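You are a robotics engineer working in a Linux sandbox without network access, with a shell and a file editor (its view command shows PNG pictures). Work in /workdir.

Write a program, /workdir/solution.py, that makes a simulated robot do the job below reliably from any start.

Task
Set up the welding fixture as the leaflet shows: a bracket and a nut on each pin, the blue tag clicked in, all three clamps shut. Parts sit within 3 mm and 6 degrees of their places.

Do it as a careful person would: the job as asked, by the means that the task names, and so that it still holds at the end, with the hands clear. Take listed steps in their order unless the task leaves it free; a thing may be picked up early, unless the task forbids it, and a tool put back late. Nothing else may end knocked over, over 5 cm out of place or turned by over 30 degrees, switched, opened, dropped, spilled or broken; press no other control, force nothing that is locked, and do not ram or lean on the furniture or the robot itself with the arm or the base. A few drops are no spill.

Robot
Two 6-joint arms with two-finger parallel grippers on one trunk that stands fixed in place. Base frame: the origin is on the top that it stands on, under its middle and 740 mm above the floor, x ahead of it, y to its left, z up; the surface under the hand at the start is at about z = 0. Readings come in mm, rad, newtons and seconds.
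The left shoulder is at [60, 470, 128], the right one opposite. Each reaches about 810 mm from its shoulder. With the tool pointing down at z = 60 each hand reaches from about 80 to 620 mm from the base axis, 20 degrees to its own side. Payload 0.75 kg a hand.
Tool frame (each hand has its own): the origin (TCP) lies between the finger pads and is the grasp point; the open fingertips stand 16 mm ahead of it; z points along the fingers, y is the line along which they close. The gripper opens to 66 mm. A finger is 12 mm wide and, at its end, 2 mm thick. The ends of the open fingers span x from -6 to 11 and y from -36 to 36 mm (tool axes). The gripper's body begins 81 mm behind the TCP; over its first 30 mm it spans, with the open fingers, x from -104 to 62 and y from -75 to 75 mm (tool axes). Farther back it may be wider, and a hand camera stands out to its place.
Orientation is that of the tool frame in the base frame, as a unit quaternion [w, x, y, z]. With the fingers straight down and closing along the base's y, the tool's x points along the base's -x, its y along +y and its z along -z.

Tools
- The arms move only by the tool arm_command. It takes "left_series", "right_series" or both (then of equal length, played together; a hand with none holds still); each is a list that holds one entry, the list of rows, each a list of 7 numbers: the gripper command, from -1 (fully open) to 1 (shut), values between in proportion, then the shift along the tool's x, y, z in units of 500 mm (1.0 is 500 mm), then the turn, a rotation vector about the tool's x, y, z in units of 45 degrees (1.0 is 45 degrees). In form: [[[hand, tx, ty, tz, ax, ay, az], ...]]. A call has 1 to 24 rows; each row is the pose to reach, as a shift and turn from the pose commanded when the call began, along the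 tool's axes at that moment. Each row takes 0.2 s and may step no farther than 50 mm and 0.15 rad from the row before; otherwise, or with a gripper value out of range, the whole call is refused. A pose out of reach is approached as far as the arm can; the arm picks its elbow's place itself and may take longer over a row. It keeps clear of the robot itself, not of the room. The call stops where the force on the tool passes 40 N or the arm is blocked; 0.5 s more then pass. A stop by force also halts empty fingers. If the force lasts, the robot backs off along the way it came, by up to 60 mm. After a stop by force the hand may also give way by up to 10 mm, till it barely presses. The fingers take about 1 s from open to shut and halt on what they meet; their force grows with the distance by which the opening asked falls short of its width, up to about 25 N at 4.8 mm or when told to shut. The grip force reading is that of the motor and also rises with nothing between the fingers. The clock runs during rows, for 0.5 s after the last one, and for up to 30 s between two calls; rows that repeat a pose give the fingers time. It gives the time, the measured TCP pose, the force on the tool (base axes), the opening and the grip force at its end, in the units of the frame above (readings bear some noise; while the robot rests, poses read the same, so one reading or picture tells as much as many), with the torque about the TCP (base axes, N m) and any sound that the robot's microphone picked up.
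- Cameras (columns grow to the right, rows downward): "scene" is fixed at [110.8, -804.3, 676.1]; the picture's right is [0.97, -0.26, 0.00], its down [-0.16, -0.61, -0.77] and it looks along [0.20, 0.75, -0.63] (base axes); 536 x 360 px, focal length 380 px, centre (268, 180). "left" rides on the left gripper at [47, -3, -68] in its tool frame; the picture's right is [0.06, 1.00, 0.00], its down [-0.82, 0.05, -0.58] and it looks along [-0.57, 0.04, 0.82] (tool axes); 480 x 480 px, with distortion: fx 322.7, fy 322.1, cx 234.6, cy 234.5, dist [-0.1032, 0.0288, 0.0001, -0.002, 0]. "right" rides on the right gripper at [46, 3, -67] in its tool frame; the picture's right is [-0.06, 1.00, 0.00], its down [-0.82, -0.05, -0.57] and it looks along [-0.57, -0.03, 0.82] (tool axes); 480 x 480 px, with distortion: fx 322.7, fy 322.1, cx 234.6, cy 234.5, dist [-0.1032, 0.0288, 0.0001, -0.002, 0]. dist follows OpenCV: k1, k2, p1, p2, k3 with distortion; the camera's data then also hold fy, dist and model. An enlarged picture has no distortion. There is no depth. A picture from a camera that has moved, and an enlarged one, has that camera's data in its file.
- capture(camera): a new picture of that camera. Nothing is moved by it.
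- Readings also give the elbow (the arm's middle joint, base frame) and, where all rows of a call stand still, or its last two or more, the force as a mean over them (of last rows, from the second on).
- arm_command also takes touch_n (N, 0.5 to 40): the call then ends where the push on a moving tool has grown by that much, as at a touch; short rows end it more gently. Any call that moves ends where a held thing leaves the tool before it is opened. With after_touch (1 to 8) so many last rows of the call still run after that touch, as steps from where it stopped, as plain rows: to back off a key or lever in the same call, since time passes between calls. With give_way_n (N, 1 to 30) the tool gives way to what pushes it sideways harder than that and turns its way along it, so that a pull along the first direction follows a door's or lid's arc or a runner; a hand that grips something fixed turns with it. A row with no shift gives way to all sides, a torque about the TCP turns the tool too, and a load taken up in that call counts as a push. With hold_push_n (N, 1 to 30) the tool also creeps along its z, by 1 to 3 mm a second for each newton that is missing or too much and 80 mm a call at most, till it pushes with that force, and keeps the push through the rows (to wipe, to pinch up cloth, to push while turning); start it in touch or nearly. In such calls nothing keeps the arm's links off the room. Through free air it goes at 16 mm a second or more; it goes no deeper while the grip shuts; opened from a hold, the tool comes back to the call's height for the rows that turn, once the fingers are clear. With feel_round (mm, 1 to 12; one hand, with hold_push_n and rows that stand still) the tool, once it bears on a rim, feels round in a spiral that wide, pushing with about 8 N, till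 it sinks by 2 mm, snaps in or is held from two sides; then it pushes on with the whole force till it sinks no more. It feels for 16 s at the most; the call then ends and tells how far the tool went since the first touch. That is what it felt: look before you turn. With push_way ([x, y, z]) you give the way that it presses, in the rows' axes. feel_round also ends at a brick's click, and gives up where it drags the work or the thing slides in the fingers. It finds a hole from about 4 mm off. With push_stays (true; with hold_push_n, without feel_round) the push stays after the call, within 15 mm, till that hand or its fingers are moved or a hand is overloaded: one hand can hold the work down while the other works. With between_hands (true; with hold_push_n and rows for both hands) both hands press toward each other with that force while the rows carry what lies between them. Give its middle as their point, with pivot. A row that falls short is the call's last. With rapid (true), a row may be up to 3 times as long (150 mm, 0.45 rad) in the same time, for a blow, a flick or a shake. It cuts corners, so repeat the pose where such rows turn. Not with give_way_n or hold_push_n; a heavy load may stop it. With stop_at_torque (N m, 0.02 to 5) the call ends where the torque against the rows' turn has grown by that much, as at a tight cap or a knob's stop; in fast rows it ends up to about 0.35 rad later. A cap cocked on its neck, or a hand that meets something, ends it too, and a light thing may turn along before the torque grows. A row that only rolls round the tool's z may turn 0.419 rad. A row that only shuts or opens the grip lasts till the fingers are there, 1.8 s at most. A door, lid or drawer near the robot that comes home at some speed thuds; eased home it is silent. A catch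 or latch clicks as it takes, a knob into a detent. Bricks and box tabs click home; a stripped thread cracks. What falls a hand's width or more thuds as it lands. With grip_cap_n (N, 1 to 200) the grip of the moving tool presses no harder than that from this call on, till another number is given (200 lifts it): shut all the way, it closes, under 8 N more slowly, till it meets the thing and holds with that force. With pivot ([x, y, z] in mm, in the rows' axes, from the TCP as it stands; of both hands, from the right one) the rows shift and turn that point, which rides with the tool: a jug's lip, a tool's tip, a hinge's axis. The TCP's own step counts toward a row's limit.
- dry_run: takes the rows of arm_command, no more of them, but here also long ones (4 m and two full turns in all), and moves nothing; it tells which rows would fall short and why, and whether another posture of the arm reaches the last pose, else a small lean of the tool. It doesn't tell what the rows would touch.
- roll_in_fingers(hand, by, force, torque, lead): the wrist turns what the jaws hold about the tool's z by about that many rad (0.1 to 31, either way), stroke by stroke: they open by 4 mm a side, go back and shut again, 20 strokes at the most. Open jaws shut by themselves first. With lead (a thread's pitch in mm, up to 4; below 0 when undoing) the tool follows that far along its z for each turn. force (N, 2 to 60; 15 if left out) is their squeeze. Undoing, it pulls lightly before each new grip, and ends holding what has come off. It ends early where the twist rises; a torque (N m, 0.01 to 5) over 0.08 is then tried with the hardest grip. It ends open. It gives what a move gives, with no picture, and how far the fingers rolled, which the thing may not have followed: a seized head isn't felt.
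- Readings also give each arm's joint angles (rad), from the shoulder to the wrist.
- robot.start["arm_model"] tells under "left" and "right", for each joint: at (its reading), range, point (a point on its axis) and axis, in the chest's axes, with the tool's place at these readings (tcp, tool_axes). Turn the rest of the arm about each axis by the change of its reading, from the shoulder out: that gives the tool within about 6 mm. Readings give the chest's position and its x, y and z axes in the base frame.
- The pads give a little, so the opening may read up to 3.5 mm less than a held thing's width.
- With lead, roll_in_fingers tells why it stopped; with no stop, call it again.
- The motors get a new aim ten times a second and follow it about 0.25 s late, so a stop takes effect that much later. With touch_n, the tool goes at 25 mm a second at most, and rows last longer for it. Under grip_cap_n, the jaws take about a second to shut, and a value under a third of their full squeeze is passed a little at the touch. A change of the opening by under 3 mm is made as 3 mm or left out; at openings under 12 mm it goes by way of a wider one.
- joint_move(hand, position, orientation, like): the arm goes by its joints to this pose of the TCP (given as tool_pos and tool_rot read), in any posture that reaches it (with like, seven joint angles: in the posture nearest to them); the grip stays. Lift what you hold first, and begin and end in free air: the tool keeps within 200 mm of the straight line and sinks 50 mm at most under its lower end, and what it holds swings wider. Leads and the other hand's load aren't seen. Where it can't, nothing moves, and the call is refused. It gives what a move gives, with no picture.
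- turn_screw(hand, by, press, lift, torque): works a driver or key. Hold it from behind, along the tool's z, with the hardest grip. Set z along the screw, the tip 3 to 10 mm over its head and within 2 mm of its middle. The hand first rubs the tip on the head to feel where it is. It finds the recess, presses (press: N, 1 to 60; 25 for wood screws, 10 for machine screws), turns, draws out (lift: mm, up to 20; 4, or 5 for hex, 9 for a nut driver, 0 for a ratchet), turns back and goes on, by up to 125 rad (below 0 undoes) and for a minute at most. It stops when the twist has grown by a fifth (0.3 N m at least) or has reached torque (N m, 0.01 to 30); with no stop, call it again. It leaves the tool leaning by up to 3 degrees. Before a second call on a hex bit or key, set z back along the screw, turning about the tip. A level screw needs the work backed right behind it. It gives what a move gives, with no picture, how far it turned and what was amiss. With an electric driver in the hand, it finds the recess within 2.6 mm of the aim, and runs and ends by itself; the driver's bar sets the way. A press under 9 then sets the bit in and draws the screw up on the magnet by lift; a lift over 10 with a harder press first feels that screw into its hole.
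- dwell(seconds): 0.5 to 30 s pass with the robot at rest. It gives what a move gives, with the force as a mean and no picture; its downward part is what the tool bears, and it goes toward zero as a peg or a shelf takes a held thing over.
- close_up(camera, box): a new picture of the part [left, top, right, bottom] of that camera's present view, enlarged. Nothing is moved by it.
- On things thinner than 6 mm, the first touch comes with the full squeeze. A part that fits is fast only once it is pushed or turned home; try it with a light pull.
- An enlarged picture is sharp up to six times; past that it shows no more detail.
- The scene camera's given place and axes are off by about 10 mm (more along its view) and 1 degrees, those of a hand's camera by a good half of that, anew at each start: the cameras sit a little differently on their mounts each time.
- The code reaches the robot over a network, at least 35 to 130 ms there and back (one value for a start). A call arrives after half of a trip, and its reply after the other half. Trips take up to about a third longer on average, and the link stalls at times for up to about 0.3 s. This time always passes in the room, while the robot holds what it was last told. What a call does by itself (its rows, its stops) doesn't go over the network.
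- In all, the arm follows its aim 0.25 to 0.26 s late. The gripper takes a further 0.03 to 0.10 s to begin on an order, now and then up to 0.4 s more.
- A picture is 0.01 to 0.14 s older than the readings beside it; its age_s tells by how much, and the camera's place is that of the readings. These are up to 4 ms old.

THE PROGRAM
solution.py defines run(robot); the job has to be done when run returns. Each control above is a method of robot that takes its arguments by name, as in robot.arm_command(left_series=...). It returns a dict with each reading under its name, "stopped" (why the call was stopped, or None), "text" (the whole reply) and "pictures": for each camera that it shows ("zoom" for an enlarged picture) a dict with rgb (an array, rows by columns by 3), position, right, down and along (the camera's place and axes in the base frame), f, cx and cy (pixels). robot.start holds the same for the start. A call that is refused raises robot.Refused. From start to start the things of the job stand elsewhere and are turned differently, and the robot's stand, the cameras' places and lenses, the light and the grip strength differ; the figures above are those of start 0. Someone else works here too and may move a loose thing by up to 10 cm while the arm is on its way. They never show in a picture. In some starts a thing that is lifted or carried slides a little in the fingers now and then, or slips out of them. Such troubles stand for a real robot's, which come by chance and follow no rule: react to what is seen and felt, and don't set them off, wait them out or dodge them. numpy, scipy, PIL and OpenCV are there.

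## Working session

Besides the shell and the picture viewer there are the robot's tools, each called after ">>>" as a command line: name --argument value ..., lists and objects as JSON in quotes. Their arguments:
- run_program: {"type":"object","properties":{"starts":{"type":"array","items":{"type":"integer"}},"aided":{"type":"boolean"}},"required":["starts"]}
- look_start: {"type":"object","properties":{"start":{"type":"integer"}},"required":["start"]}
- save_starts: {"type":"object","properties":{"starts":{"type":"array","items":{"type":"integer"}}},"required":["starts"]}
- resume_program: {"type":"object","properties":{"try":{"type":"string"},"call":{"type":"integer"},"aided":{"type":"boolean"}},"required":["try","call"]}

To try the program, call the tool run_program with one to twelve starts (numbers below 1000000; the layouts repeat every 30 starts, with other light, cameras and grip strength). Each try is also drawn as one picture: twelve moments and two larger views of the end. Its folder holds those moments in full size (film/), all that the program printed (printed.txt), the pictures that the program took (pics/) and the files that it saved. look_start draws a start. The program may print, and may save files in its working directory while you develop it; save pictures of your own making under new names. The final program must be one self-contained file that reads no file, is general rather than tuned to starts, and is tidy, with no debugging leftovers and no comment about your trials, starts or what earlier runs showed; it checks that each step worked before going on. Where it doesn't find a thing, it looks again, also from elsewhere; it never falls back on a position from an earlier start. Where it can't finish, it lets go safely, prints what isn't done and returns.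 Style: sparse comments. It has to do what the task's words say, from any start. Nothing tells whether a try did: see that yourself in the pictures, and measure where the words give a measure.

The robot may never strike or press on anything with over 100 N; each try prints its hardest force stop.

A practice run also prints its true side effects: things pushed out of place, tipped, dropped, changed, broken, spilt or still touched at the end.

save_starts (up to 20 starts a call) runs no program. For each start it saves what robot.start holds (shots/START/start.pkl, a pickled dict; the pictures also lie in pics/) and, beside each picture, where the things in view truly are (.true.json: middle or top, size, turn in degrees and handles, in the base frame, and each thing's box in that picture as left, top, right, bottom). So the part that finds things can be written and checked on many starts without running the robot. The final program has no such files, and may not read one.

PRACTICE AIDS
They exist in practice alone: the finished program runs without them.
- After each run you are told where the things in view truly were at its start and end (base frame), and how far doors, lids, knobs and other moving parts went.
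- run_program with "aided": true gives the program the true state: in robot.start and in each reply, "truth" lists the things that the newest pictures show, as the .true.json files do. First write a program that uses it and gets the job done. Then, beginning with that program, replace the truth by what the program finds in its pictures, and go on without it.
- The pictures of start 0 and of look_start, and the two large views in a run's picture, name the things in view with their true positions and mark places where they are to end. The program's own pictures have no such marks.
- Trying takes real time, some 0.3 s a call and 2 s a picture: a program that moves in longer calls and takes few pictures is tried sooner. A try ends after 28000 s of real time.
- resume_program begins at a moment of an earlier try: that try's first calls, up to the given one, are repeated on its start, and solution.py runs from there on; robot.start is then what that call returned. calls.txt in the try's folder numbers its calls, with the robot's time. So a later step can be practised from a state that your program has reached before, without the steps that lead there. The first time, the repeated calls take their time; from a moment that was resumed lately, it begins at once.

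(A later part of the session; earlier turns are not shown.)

```bash
cd /workdir; cut -c1-600 runs/005_start27/printed.txt | grep -v '^left_\|^chest' | head -120; ls runs/005_start27/pics
```

```text
/workdir/runs/005_start27 ['.link', 'solution.py', 'printed.txt', 'pics'] True 3.13.15 (main, Aug  5 2026, 12:25:43) [GCC 15.3.0] 2
['Refused', 'start']
time: 1.6
right_tool_pos: [412.9, -330.6, 195.6]
right_tool_rot: [-0.003, 0.0, 1.0, -0.001]
right_wrist_force: [3.8, 0.0, 3.3]
right_ft_torque: [-0.08, 0.26, -0.01]
right_gripper_width: 66.0
right_gripper_force: 0.1
right_joint angles: [0.375, 0.075, 0.0, 1.587, 0.0, 1.485, 0.375]
right_elbow: [136.0, -440.2, 423.1]
right joints allow a turn about the tool's z of: [2.618, -3.316]
['stopped', 'text', 'time', 'left_tool_pos', 'left_tool_rot', 'left_wrist_force', 'left_ft_torque', 'left_gripper_width', 'left_gripper_force', 'left_joint angles', 'left_elbow', 'right_tool_pos', 'right_tool_rot', 'right_wrist_force', 'right_ft_torque', 'right_gripper_width', 'right_gripper_force', 'right_joint angles', 'right_elbow', "right joints allow a turn about the tool's z of", 'chest position', 'chest axes', 'truth', 'pictures'] [] 1.2197537422180176
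time: 2.6
right_tool_pos: [412.9, -330.5, 195.1]
right_tool_rot: [-0.003, 0.0, 1.0, -0.001]
right_wrist_force: [3.7, 1.4, 3.3]
right_mean force: [3.02, 0.99, 3.53]
right_ft_torque: [-0.06, 0.3, 0.0]
right_gripper_width: 66.0
right_gripper_force: 0.1
right_joint angles: [0.375, 0.075, 0.0, 1.588, 0.0, 1.484, 0.375]
right_elbow: [136.0, -440.2, 423.1]
taken ['stopped', 'text', 'taken', 'truth', 'pictures'] 0.991823673248291
1.87 times; it has an f, cx and cy of its own {'position': array([ 365.5, -327.8,  263.6]), 'right': array([ 0.0577,  0.9983, -0.0037]), 'down': array([ 0.82  , -0.0453,  0.5704]), 'along': array([ 0.5693, -0.0359, -0.8213]), 'f': 603.3, 'cx': 227.4, 'cy': 469.5, 'age_s': 0.032, 'rgb': (480, 480, 3)} 0.6018855571746826
{'stopped': None, 'text': 'every row is in reach', 'every row is in reach': '', 'truth': [{'name': 'copper electrode', 'centre': [497.0, -169.0, 15.0], 'size': [30.0, 30.0, 30.0], 'yaw': -23.0, 'tilt': 0, 'foot_top_z': [0.0, 30.0]}, {'name': 'black locating pin', 'centre': [210.0, -275.0, 31.0], 'size': [12.0, 12.0, 53.0], 'yaw': -106.0, 'tilt': 0, 'foot_top_z': [4.0, 57.0]}, {'name': 'white rest block', 'centre': [450.0, -333.0, 21.0], 'size': [79.0, 24.0, 42.0], 'yaw': -4.0, 'tilt': 0, 'foot_top_z': [0.0, 42.0]}, {'name': 'bracket blank', 'centre': [107.0, 247.0, 17.0], 'size': [165.0, 66.0,
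{'stopped': None, 'text': 'right hand would fall short: row 1 (row 1: the arm is stretched; short by 464.0 mm and 0.0 rad; no clear posture reaches the last pose from here)', 'right hand would fall short': 'row 1 (row 1: the arm is stretched; short by 464.0 mm and 0.0 rad; no clear posture reaches the last pose from here)', 'truth': [{'name': 'copper electrode', 'centre': [497.0, -169.0, 15.0], 'size': [30.0, 30.0, 30.0], 'yaw': -23.0, 'tilt': 0, 'foot_top_z': [0.0, 30.0]}, {'name': 'black locating pin', 'centre': [210.0, -275.0, 31.0], 'size': [12.0, 12.0, 53.0], 'yaw': -106.0, 'tilt': 0, 'fo
time: 4.2
right_tool_pos: [300.1, -102.6, 194.2]
right_tool_rot: [-0.002, -0.001, 1.0, -0.003]
right_wrist_force: [-6.0, -7.8, -3.8]
right_ft_torque: [0.22, -0.14, 0.0]
right_gripper_width: 66.0
right_gripper_force: 0.1
right_joint angles: [0.991, 0.283, 0.0, 1.307, 0.0, 1.56, 0.99]
right_elbow: [137.0, -351.9, 400.1]
time: 5.2
right_tool_pos: [300.0, -101.1, 193.9]
right_tool_rot: [-0.003, 0.0, 1.0, -0.005]
right_wrist_force: [-3.5, -6.4, -2.6]
right_mean force: [-4.43, -7.16, -3.59]
right_ft_torque: [0.26, -0.13, 0.02]
right_gripper_width: 66.0
right_gripper_force: 0.1
right_joint angles: [0.995, 0.288, 0.0, 1.299, 0.0, 1.566, 0.995]
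right_elbow: [138.1, -351.0, 399.0]
right joints allow a turn about the tool's z of: [1.92, -4.014]
time: 6.9
right_tool_pos: [299.2, -101.0, 193.8]
right_tool_rot: [-0.005, 0.0, 1.0, -0.006]
right_wrist_force: [-0.3, -0.6, 0.7]
right_mean force: [-1.55, -2.6, -0.18]
right_ft_torque: [-0.22, 0.09, -0.02]
right_gripper_width: 0.0
right_gripper_force: 19.1
right_joint angles: [0.995, 0.291, 0.0, 1.297, 0.002, 1.571, 0.995]
right_elbow: [138.0, -349.9, 398.2]
right joints allow a turn about the tool's z of: [1.92, -4.014]
0.91 times; it has an f, cx and cy of its own {'position': array([252.4, -97.2, 262.6]), 'right': array([ 0.0589,  0.9982, -0.014 ]), 'down': array([ 0.8228, -0.0407,  0.567 ]), 'along': array([ 0.5653, -0.0449, -0.8237]), 'f': 292.9, 'cx': 232.5, 'cy': 234.3, 'age_s': 0.053, 'rgb': (480, 480, 3)} 0.9487152099609375
[{'name': 'copper electrode', 'centre': [497.0, -169.0, 15.0], 'size': [30.0, 30.0, 30.0], 'yaw': -23.0, 'tilt': 0, 'foot_top_z': [0.0, 30.0]}, {'name': 'black locating pin', 'centre': [210.0, -275.0, 31.0], 'size': [12.0, 12.0, 53.0], 'yaw': -106.0, 'tilt': 0, 'foot_top_z': [4.0, 57.0]}, {'name': 'white rest block', 'centre': [450.0, -333.0, 21.0], 'size': [79.0, 24.0, 42.0], 'yaw': -4.0, 'tilt': 0, 'foot_top_z': [0.0, 42.0]}, {'name': 'bracket blank', 'centre': [107.0, 247.0, 17.0], 'size': [165.0, 66.0, 34.0], 'yaw': 123.0, 'tilt': 0, 'foot_top_z': [0.0, 35.0]}, {'name': 'copper electrode',
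000_left.json
000_left.png
000_right.json
000_right.png
000_scene.json
000_scene.png
003_right.json
003_right.png
004_zoom.json
004_zoom.png
011_zoom.json
011_zoom.png
```

```bash
mkdir -p /workdir/dev; cd /workdir; cat > dev/k0.py <<'E'
import numpy as np, pickle, math
from scipy.spatial.transform import Rotation as Ro
np.set_printoptions(precision=2,suppress=True,linewidth=200)
def rx(a): c,s=math.cos(a),math.sin(a); return np.array([[1,0,0],[0,c,-s],[0,s,c]])
def ry(a): c,s=math.cos(a),math.sin(a); return np.array([[c,0,s],[0,1,0],[-s,0,c]])
def rz(a): c,s=math.cos(a),math.sin(a); return np.array([[c,-s,0],[s,c,0],[0,0,1]])
def T(R=np.eye(3),p=(0,0,0)):
    M=np.eye(4);M[:3,:3]=R;M[:3,3]=p;return M
def inv(M): return T(M[:3,:3].T,-M[:3,:3].T@M[:3,3])
def rv(R): return Ro.from_matrix(R).as_rotvec()
def Rv(v): return Ro.from_rotvec(v).as_matrix()
SH={'left':np.array([60,470,128.]),'right':np.array([60,-470,128.])}
SG={'left':np.array([-1,1,1,-1,1,-1.]),'right':np.ones(6)}
TOOL=ry(math.pi/2)
def fk(h,q):
    R=rz(q[0])@ry(q[1]); p=SH[h]+R@[59.55,0,300]
    R=R@ry(q[2]-math.pi/2); p=p+R@[300,0,0]
    R=R@rx(q[3])@ry(q[4])@rx(q[5]); p=p+R@[199.7,0,0]
    return T(R@TOOL,p)
def joints(r,h): return np.array(r[h+'_joint angles'])[[0,1,3,4,5,6]]*SG[h]
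def pose(r,h):
    q=r[h+'_tool_rot']; return T(Ro.from_quat([*q[1:],q[0]]).as_matrix(),r[h+'_tool_pos'])
def down(p,yaw=0,pitch=0,roll=0):
    return T(rz(yaw)@ry(-pitch)@rx(roll)@np.diag([-1.,1,-1]),p)
class Rec:
    def __init__(s,robot): s.r=robot; s.log=[('start',{},robot.start)]; s.start=robot.start; s.Refused=robot.Refused
    def __getattr__(s,n):
        def f(**k):
            r=getattr(s.r,n)(**k); s.log.append((n,k,r)); return r
        return f
    def note(s,**k): s.log.append(('note',k,{}))
    def save(s): pickle.dump(s.log,open('log.pkl','wb'))
class Arm:
    def __init__(s,robot,h):
        s.r=robot;s.h=h;s.g=-1;s.last=robot.start;s.C=pose(s.last,h)
        s.jm(s.C,like=s.last[h+'_joint angles'])
    def jm(s,M,like=None):
        q=Ro.from_matrix(M[:3,:3]).as_quat()
        k={} if like is None else dict(like=list(like))
        s.last=s.r.joint_move(hand=s.h,position=M[:3,3].tolist(),orientation=[q[3],*q[:3]],**k); s.C=M.copy(); return s.last
    def go(s,M,step=30,hold=2,g=None,**k):
        if g is not None: s.g=g
        D=inv(s.C)@M; w=rv(D[:3,:3]); n=max(1,int(math.ceil(max(np.linalg.norm(D[:3,3])/step,np.linalg.norm(w)/0.14))))
        if n+hold>24:
            s.go(s.C@T(Rv(w/2),D[:3,3]/2),step,0,**k); return s.go(M,step,hold,**k)
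        rows=[[s.g,*(D[:3,3]*min(i,n)/n/500),*(w*min(i,n)/n/(math.pi/4))] for i in range(1,n+1+hold)]
        s.last=s.r.arm_command(**{s.h+'_series':[[[float(x) for x in r] for r in rows]]},**k); s.C=M.copy()
        if hasattr(s.r,'note'): s.r.note(h=s.h,C=M.copy())
        if s.last['stopped']: print('STOP',s.last['stopped'])
        return s.last
    def pic(s): return s.r.capture(camera=s.h)['pictures'][s.h]
    def zoom(s,box): return s.r.close_up(camera=s.h,box=list(box))['pictures']['zoom']
E
python3 - <<'E'
import sys; sys.path.insert(0,'/workdir/dev')
from k0 import *
for i in range(0,30,4):
    s=pickle.load(open(f'/workdir/shots/{i}/start.pkl','rb'))
    for h in ['left','right']:
        D=inv(fk(h,joints(s,h)))@pose(s,h); print(i,h,D[:3,3],rv(D[:3,:3])*57.3)
print(s['arm_model']['left']['range'])
E
cat > solution.py <<'E'
import sys; sys.path.insert(0,'/workdir/dev')
from k0 import *
def run(robot):
    R=Rec(robot)
    try:
        a=Arm(R,'right'); b=Arm(R,'left')
        a.go(down([300,-250,250]))
        for p,yaw,pit in [([270,0,230],0,0),([250,0,200],0,-.3),([270,-60,150],0,0),([270,60,150],0,0),([280,0,200],.8,0),([280,0,200],1.57,0),([300,-50,200],2.3,0),([300,-100,200],1.57,0.3),([230,0,100],0,0),([330,0,180],0,0)]:
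            a.go(down(p,yaw,pit),hold=3); a.pic()
        # clamp side views
        a.go(down([330,-200,220],1.57,0)); a.go(down([420,-200,150],1.57,0.6),hold=3); a.pic(); a.zoom([120,60,360,300])
        # holder
        a.go(down([330,-260,220],0,0)); a.go(down([270,-280,130],0,0),hold=3); a.pic(); a.zoom([150,30,330,210])
        a.go(down([260,-350,100],1.3,0.6),hold=3); a.pic(); a.zoom([150,30,330,210])
        a.go(down([400,-340,160],0,0)); a.go(down([430,-333,110],0,0),hold=3); a.pic()
        a.go(down([440,-390,100],1.57,0.5),hold=3); a.pic()
        a.go(down([350,-400,250],0,0))
        for p,yaw,pit in [([332,325,200],0,0),([332,325,150],0,-.6),([332,325,150],-1.13,0),([332,325,150],-1.13,-.6),([300,310,120],.43,.4),([380,340,120],-2.7,.0),([310,390,110],-1.13,.4),([300,200,250],0,0),([270,0,230],0,0),([280,0,200],-1.57,0)]:
            b.go(down(p,yaw,pit),hold=3); b.pic()
    finally: R.save()
E
```

```text
0 left [-0.45  0.28 -0.16] [ 0.04 -0.04 -0.06]
0 right [-0.39  0.42  0.09] [ 0.07 -0.06  0.03]
4 left [ 0.2   0.48 -0.02] [-0.   -0.08 -0.15]
4 right [-0.37  0.14 -0.42] [ 0.02 -0.09  0.03]
8 left [ 0.2  -0.32  0.08] [ 0.   -0.08 -0.04]
8 right [-0.35  0.2  -0.11] [ 0.02 -0.04 -0.02]
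12 left [-0.28  0.29  0.33] [ 0.03 -0.05 -0.11]
12 right [-0.45  0.12  0.31] [ 0.1  -0.13  0.  ]
16 left [ 0.02  0.03 -0.09] [ 0.04 -0.04 -0.06]
16 right [-0.12 -0.05 -0.33] [-0.1  -0.05 -0.06]
20 left [-0.39  0.07 -0.26] [ 0.   -0.14 -0.01]
20 right [-0.16 -0.15  0.15] [ 0.07 -0.05  0.11]
24 left [ 0.2  -0.12  0.02] [-0.   -0.02 -0.09]
24 right [-0.38 -0.08 -0.02] [-0.02 -0.06  0.09]
28 left [ 0.16 -0.31 -0.19] [ 0.09 -0.14 -0.06]
28 right [-0.09 -0.06 -0.3 ] [ 0.07 -0.08  0.12]
[[-3.05433, 3.05433], [-1.81514, 1.22173], [0.0, 0.0], [0.03491, 3.10669], [-3.05433, 3.05433], [-1.8326, 2.19911], [-3.05433, 3.05433]]
```

>>> run_program --starts '[27]'

```text
start 27: the program ran to its end; ended at 87 s after 61 calls; force stops 0; side effects: none; picture: runs/006_start27/film.png
truly, at the start (base frame, mm): copper electrode middle [497.0, -169.0, 15.0], turned -23.0 degrees; black locating pin middle [210.0, -275.0, 31.0], turned -106.0 degrees; white rest block middle [450.0, -333.0, 21.0], turned -4.0 degrees; bracket blank middle [107.0, 247.0, 17.0], turned 123.0 degrees; copper electrode middle [126.0, -161.0, 15.0], turned 119.0 degrees; white rest block middle [219.0, -522.0, 21.0], turned -106.0 degrees; bracket blank middle [332.0, 325.0, 17.0], turned -65.0 degrees; copper electrode middle [59.0, -260.0, 15.0], turned -59.0 degrees; white rest block middle [403.0, -467.0, 21.0], turned 47.0 degrees; bracket blank middle [510.0, 292.0, 17.0], turned 166.0 degrees; blue data tag middle [504.0, 84.0, 13.0], turned -132.0 degrees; pin and nut holder middle [273.0, -274.0, 13.0], turned -106.0 degrees; right red clamp middle [454.0, -100.0, 79.0], turned to 90.0 degrees (shut 0.0, open 90.0); middle red clamp middle [454.0, 0.0, 79.0], turned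 to 90.0 degrees (shut 0.0, open 90.0); left red clamp middle [454.0, 100.0, 79.0], turned to 90.0 degrees (shut 0.0, open 90.0); leaflet middle [643.0, 11.0, 133.0], turned -91.0 degrees
truly, at the end (base frame, mm): copper electrode middle [497.0, -169.0, 15.0], turned -23.0 degrees; black locating pin middle [210.0, -275.0, 31.0], turned -106.0 degrees; white rest block middle [450.0, -333.0, 21.0], turned -4.0 degrees; bracket blank middle [107.0, 247.0, 17.0], turned 123.0 degrees; weld nut middle [220.0, -241.0, 24.0], turned -106.0 degrees; copper electrode middle [126.0, -161.0, 15.0], turned 119.0 degrees; black locating pin middle [268.0, -291.0, 31.0], turned -106.0 degrees; white rest block middle [219.0, -522.0, 21.0], turned -106.0 degrees; bracket blank middle [332.0, 325.0, 17.0], turned -65.0 degrees; weld nut middle [278.0, -257.0, 24.0], turned -106.0 degrees; copper electrode middle [59.0, -260.0, 15.0], turned -59.0 degrees; black locating pin middle [326.0, -308.0, 31.0], turned -106.0 degrees; white rest block middle [403.0, -467.0, 21.0], turned 47.0 degrees; bracket blank middle [510.0, 292.0, 17.0], turned 166.0 degrees; weld nut middle [335.0, -273.0, 24.0], turned -106.0 degrees; blue data tag middle [504.0, 84.0, 13.0], turned -132.0 degrees
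truly, parts that move: right red clamp turns from 0 (shut) to 90 (open) degrees: 90 at the start, 90 to 90 on the way, 90 at the end; middle red clamp turns from 0 (shut) to 90 (open) degrees: 90 at the start, 90 to 90 on the way, 90 at the end; left red clamp turns from 0 (shut) to 90 (open) degrees: 90 at the start, 90 to 90 on the way, 90 at the end
```

```bash
cd /workdir; cat > dev/mont.py <<'E'
import sys,cv2,numpy as np,glob,os
def mont(ims,out,cols=4,size=None,names=None):
    ims=[i.copy() for i in ims]
    if size: ims=[cv2.resize(i,(size,int(size*i.shape[0]/i.shape[1])),interpolation=cv2.INTER_AREA if size<i.shape[1] else cv2.INTER_CUBIC) for i in ims]
    H=max(i.shape[0] for i in ims);W=max(i.shape[1] for i in ims)
    rows=(len(ims)+cols-1)//cols
    M=np.zeros((rows*H,cols*W,3),np.uint8)
    for k,i in enumerate(ims):
        if names: cv2.putText(i,str(names[k]),(4,i.shape[0]-6),0,0.5,(0,255,255),1)
        M[k//cols*H:k//cols*H+i.shape[0],k%cols*W:k%cols*W+i.shape[1]]=i
    cv2.imwrite(out,M)
if __name__=='__main__':
    d=sys.argv[1]; a,b=int(sys.argv[2]),int(sys.argv[3]); cols=int(sys.argv[4]) if len(sys.argv)>4 else 4
    size=int(sys.argv[5]) if len(sys.argv)>5 else None
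    fs=sorted(glob.glob(glob.glob(f'/workdir/runs/{d}*')[0]+'/pics/*.png'))[a:b]
    mont([cv2.imread(f) for f in fs],'/workdir/v/a.png',cols,size,[os.path.basename(f)[:-4] for f in fs])
E
python3 dev/mont.py 006 3 15 4; cp v/a.png v/b.png;  python3 dev/mont.py 006 15 29 4
```

```text
(no output)
```

View /workdir/v/b.png

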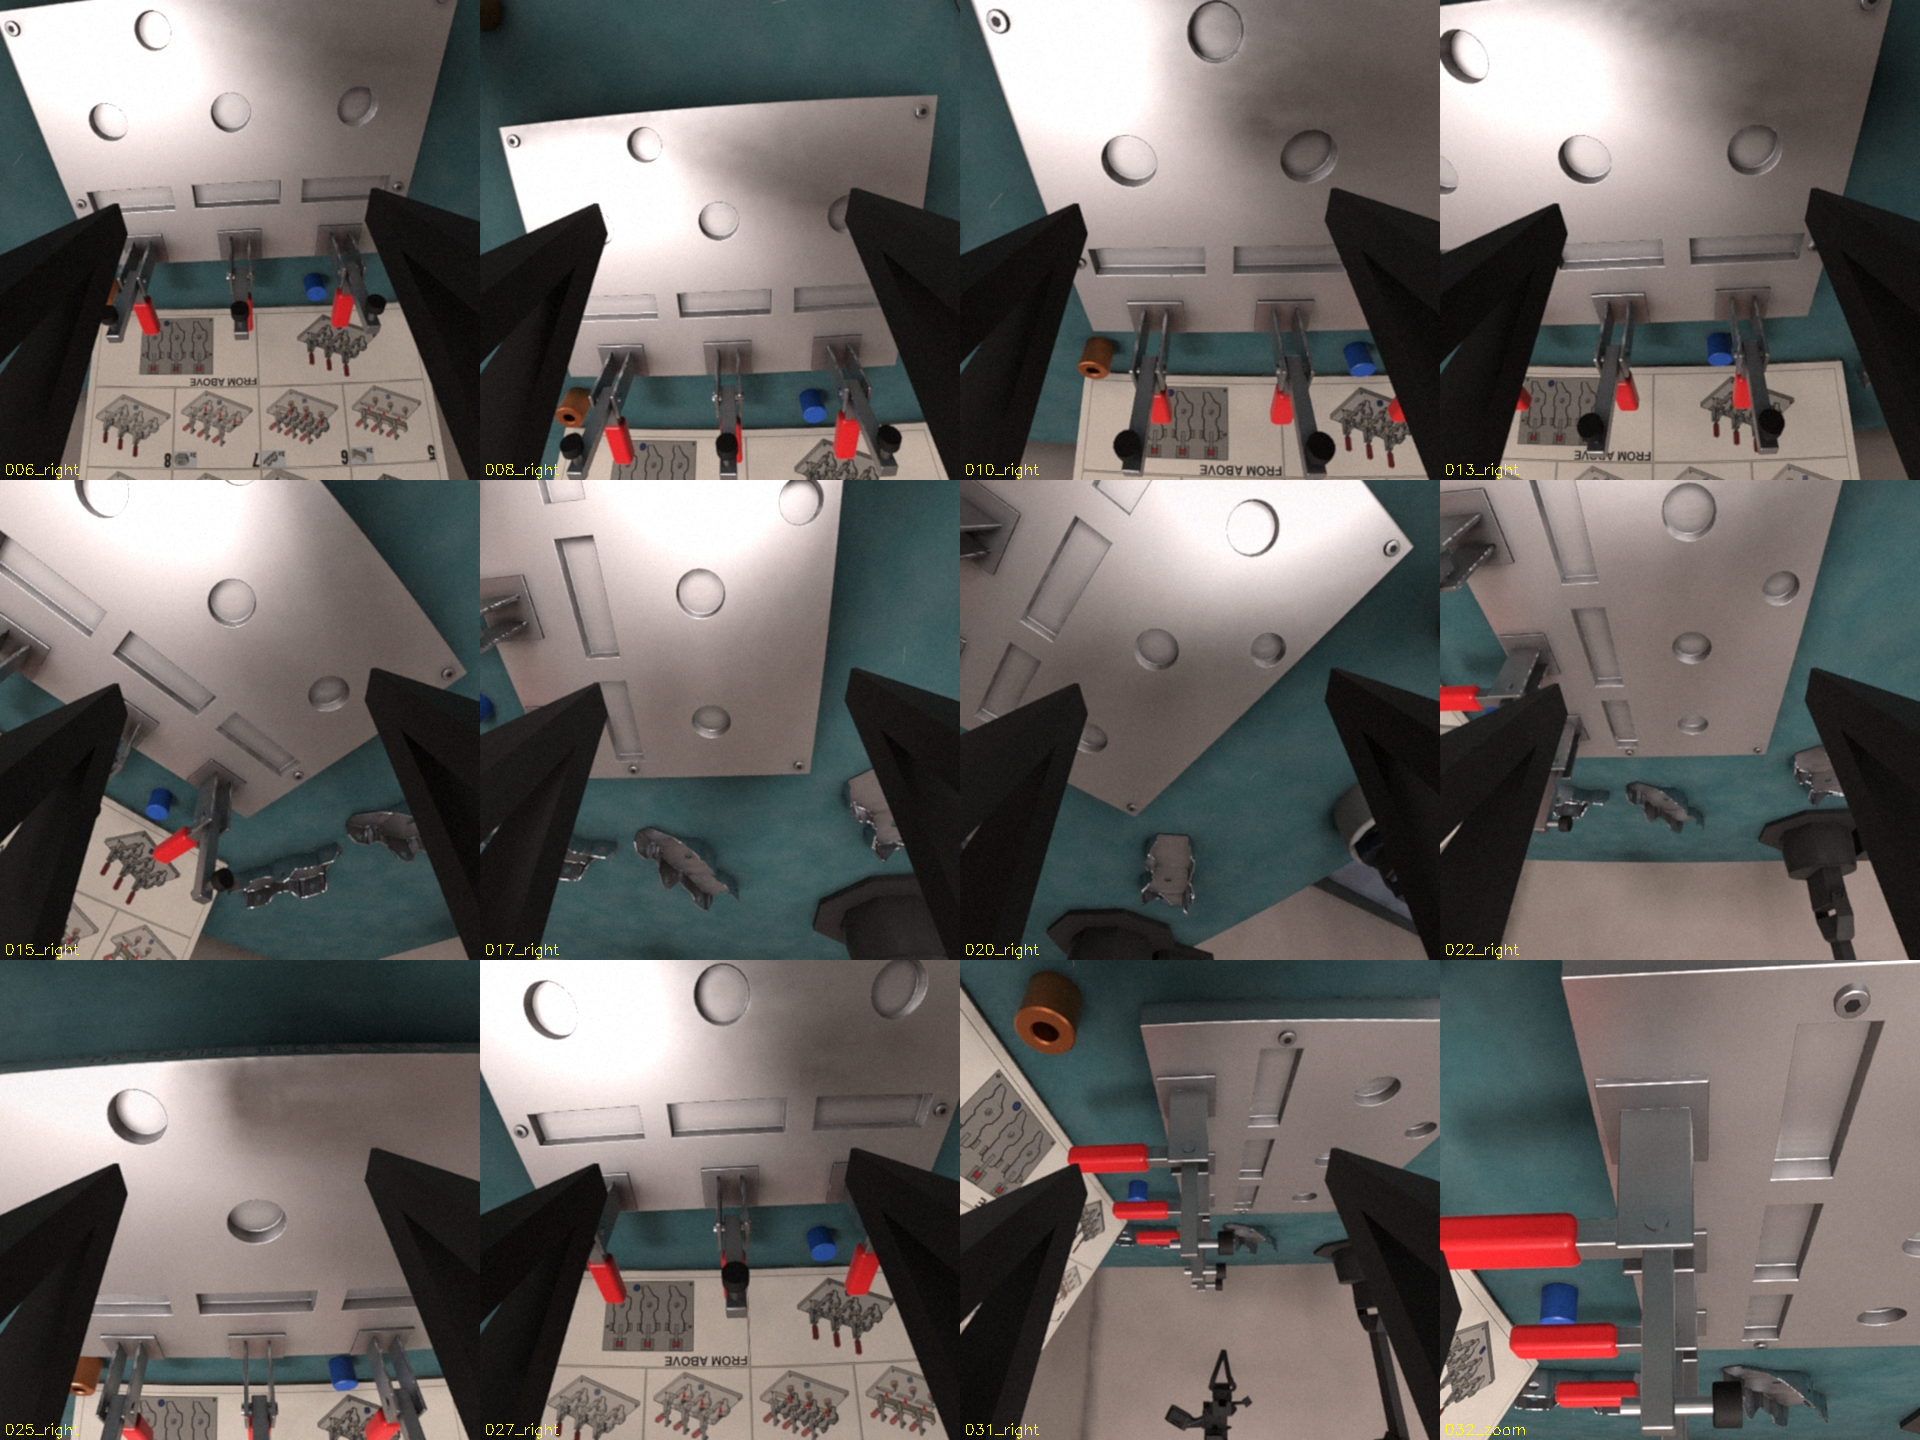

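View /workdir/v/a.png

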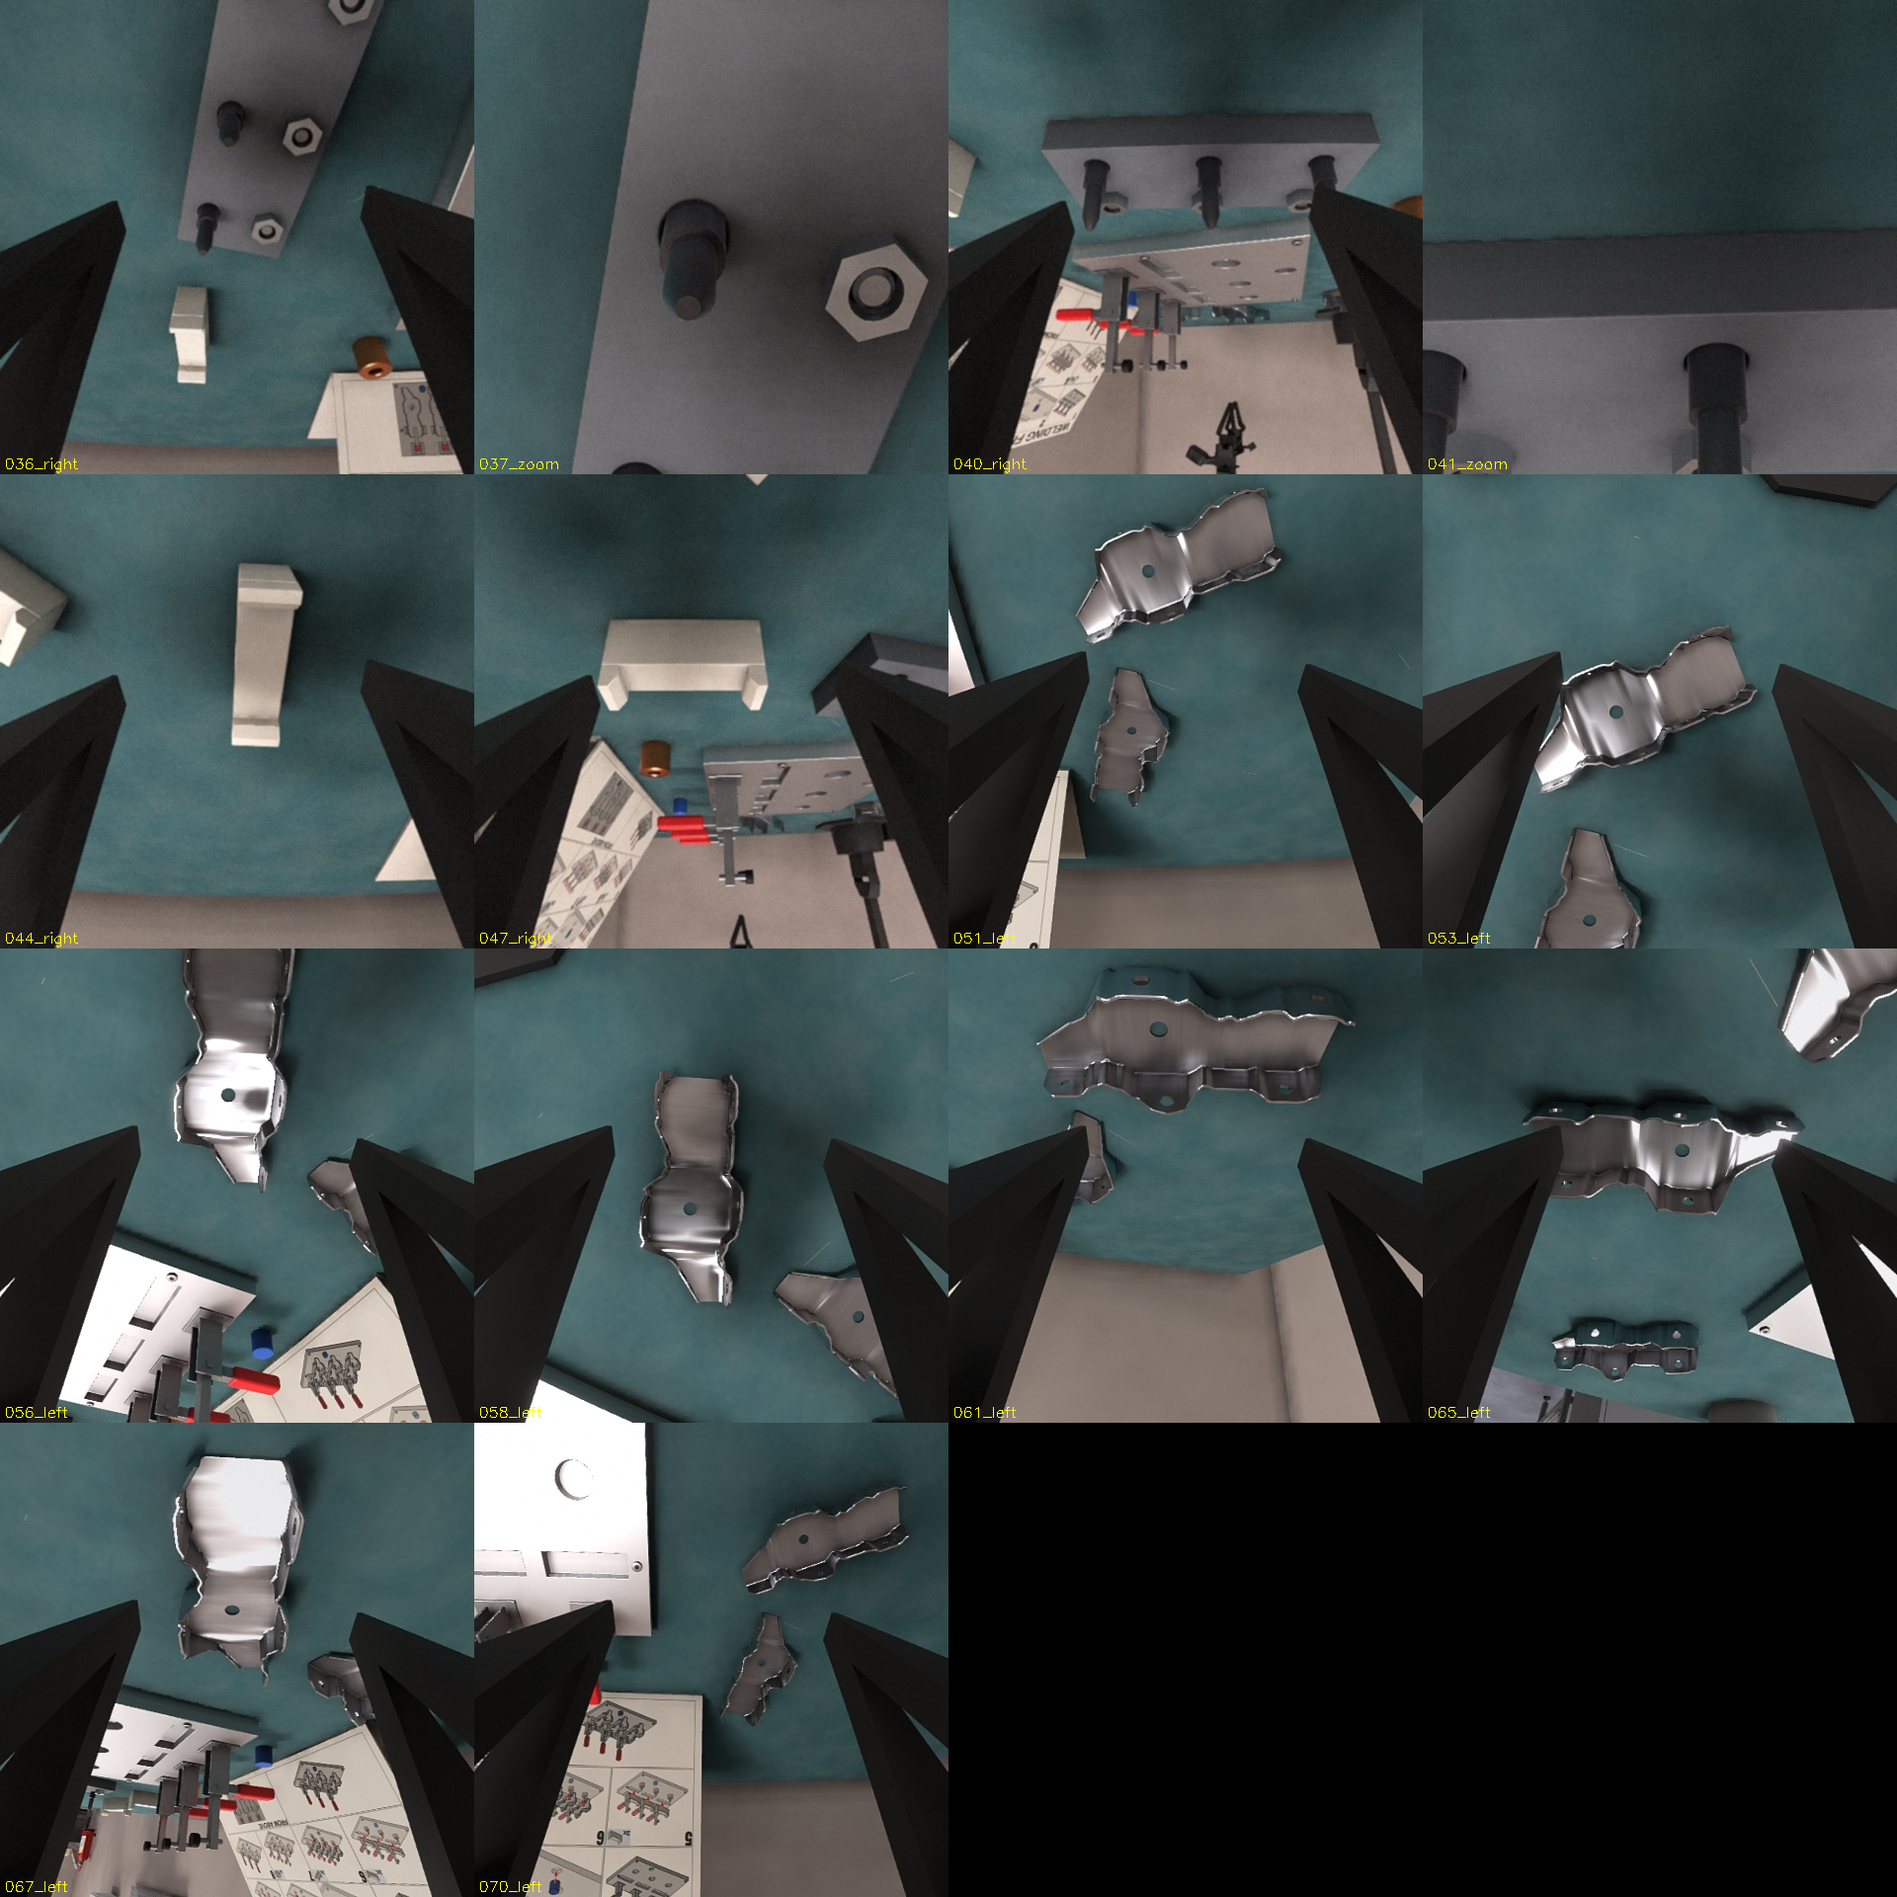

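```bash
cd /workdir; cat > dev/v0.py <<'E'
from k0 import *
import cv2,glob
from scipy import ndimage as ndi
from mont import mont
def load(n): return pickle.load(open(glob.glob(f'/workdir/runs/{n}*')[0]+'/log.pkl','rb'))
def campose(p):
    R=np.array([p['right'],p['down'],p['along']]).T; u,_,v=np.linalg.svd(R); return T(u@v,p['position'])
def projc(p,X):
    x=X[...,0]/X[...,2];y=X[...,1]/X[...,2]
    if 'dist' in p:
        k1,k2,p1,p2,k3=p['dist'];r2=np.minimum(x*x+y*y,2.5);s=1+k1*r2+k2*r2*r2
        x,y=x*s+2*p1*x*y+p2*(r2+2*x*x),y*s+p1*(r2+2*y*y)+2*p2*x*y
    return np.stack([p['f']*x+p['cx'],p.get('fy',p['f'])*y+p['cy']],-1)
def app(M,X): return np.asarray(X)@M[:3,:3].T+M[:3,3]
def proj(p,C,X): return projc(p,app(inv(C),X))
def rays(p,uv):
    uv=np.asarray(uv,float).reshape(-1,2)
    K=np.array([[p['f'],0,p['cx']],[0,p.get('fy',p['f']),p['cy']],[0,0,1]])
    xy=cv2.undistortPointsIter(uv[:,None],K,np.array(p.get('dist',np.zeros(5)),float),None,None,(3,20,1e-6))[:,0]
    return np.c_[xy,np.ones(len(xy))]
def onz(p,C,uv,z):
    d=rays(p,uv)@C[:3,:3].T; return C[:3,3]+d*((z-C[2,3])/d[:,2])[:,None]
def pics(log):
    out=[];last=log[0][2]
    for i,(n,k,r) in enumerate(log):
        if 'time' in r and 'left_tool_pos' in r: last=r
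        if n in('capture','close_up'):
            p=list(r['pictures'].values())[0]; out.append(dict(p=p,h=k['camera'],r=last,i=i,zoom=n=='close_up',truth=r.get('truth')))
    return out
def se(x): return T(Rv(x[3:6]),x[:3])
E
python3 - <<'E'
import sys; sys.path.insert(0,'/workdir/dev')
from v0 import *
P=pics(load('006'))
p=P[1]['p'];C=campose(p)
uv=[(20,128),(457,96),(417,364),(164.5,145),(239,220),(198,293),(291,289),(291,313),(199,317),(33.5,141),(442,111)]
print(onz(p,C,uv,20))
p=P[0]['p'];C=campose(p)
uv=[(153,31),(108.5,121),(231,112),(357.5,105),(192,185),(280,181),(279,202),(194,205),(13,28),(82,204),(398,186)]
print(onz(p,C,uv,20))
ims=[cv2.resize(P[i]['p']['rgb'][y:y+120,x:x+120,::-1],None,fx=4,fy=4,interpolation=cv2.INTER_CUBIC) for i,x,y in [(8,80,100),(8,200,200),(2,290,100),(2,110,100),(9,180,110),(9,30,110),(1,0,100),(5,60,40)]]
mont(ims,'/workdir/v/a.png',4)
E
```

```text
[[ 209.74 -175.14   20.  ]
 [ 204.48  165.04   20.  ]
 [ 447.71  163.32   20.  ]
 [ 231.72  -58.65   20.  ]
 [ 294.47   -4.23   20.  ]
 [ 359.73  -43.81   20.  ]
 [ 358.86   38.1    20.  ]
 [ 383.08   38.26   20.  ]
 [ 384.33  -45.18   20.  ]
 [ 220.73 -165.72   20.  ]
 [ 215.14  154.32   20.  ]]
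[[ 225.93  -59.75   20.  ]
 [ 289.69 -110.02   20.  ]
 [ 288.96   -6.     20.  ]
 [ 287.17   98.06   20.  ]
 [ 353.59  -46.48   20.  ]
 [ 353.45   35.28   20.  ]
 [ 375.57   34.77   20.  ]
 [ 374.98  -47.29   20.  ]
 [ 214.26 -166.05   20.  ]
 [ 367.83 -158.7    20.  ]
 [ 362.81  148.08   20.  ]]
```

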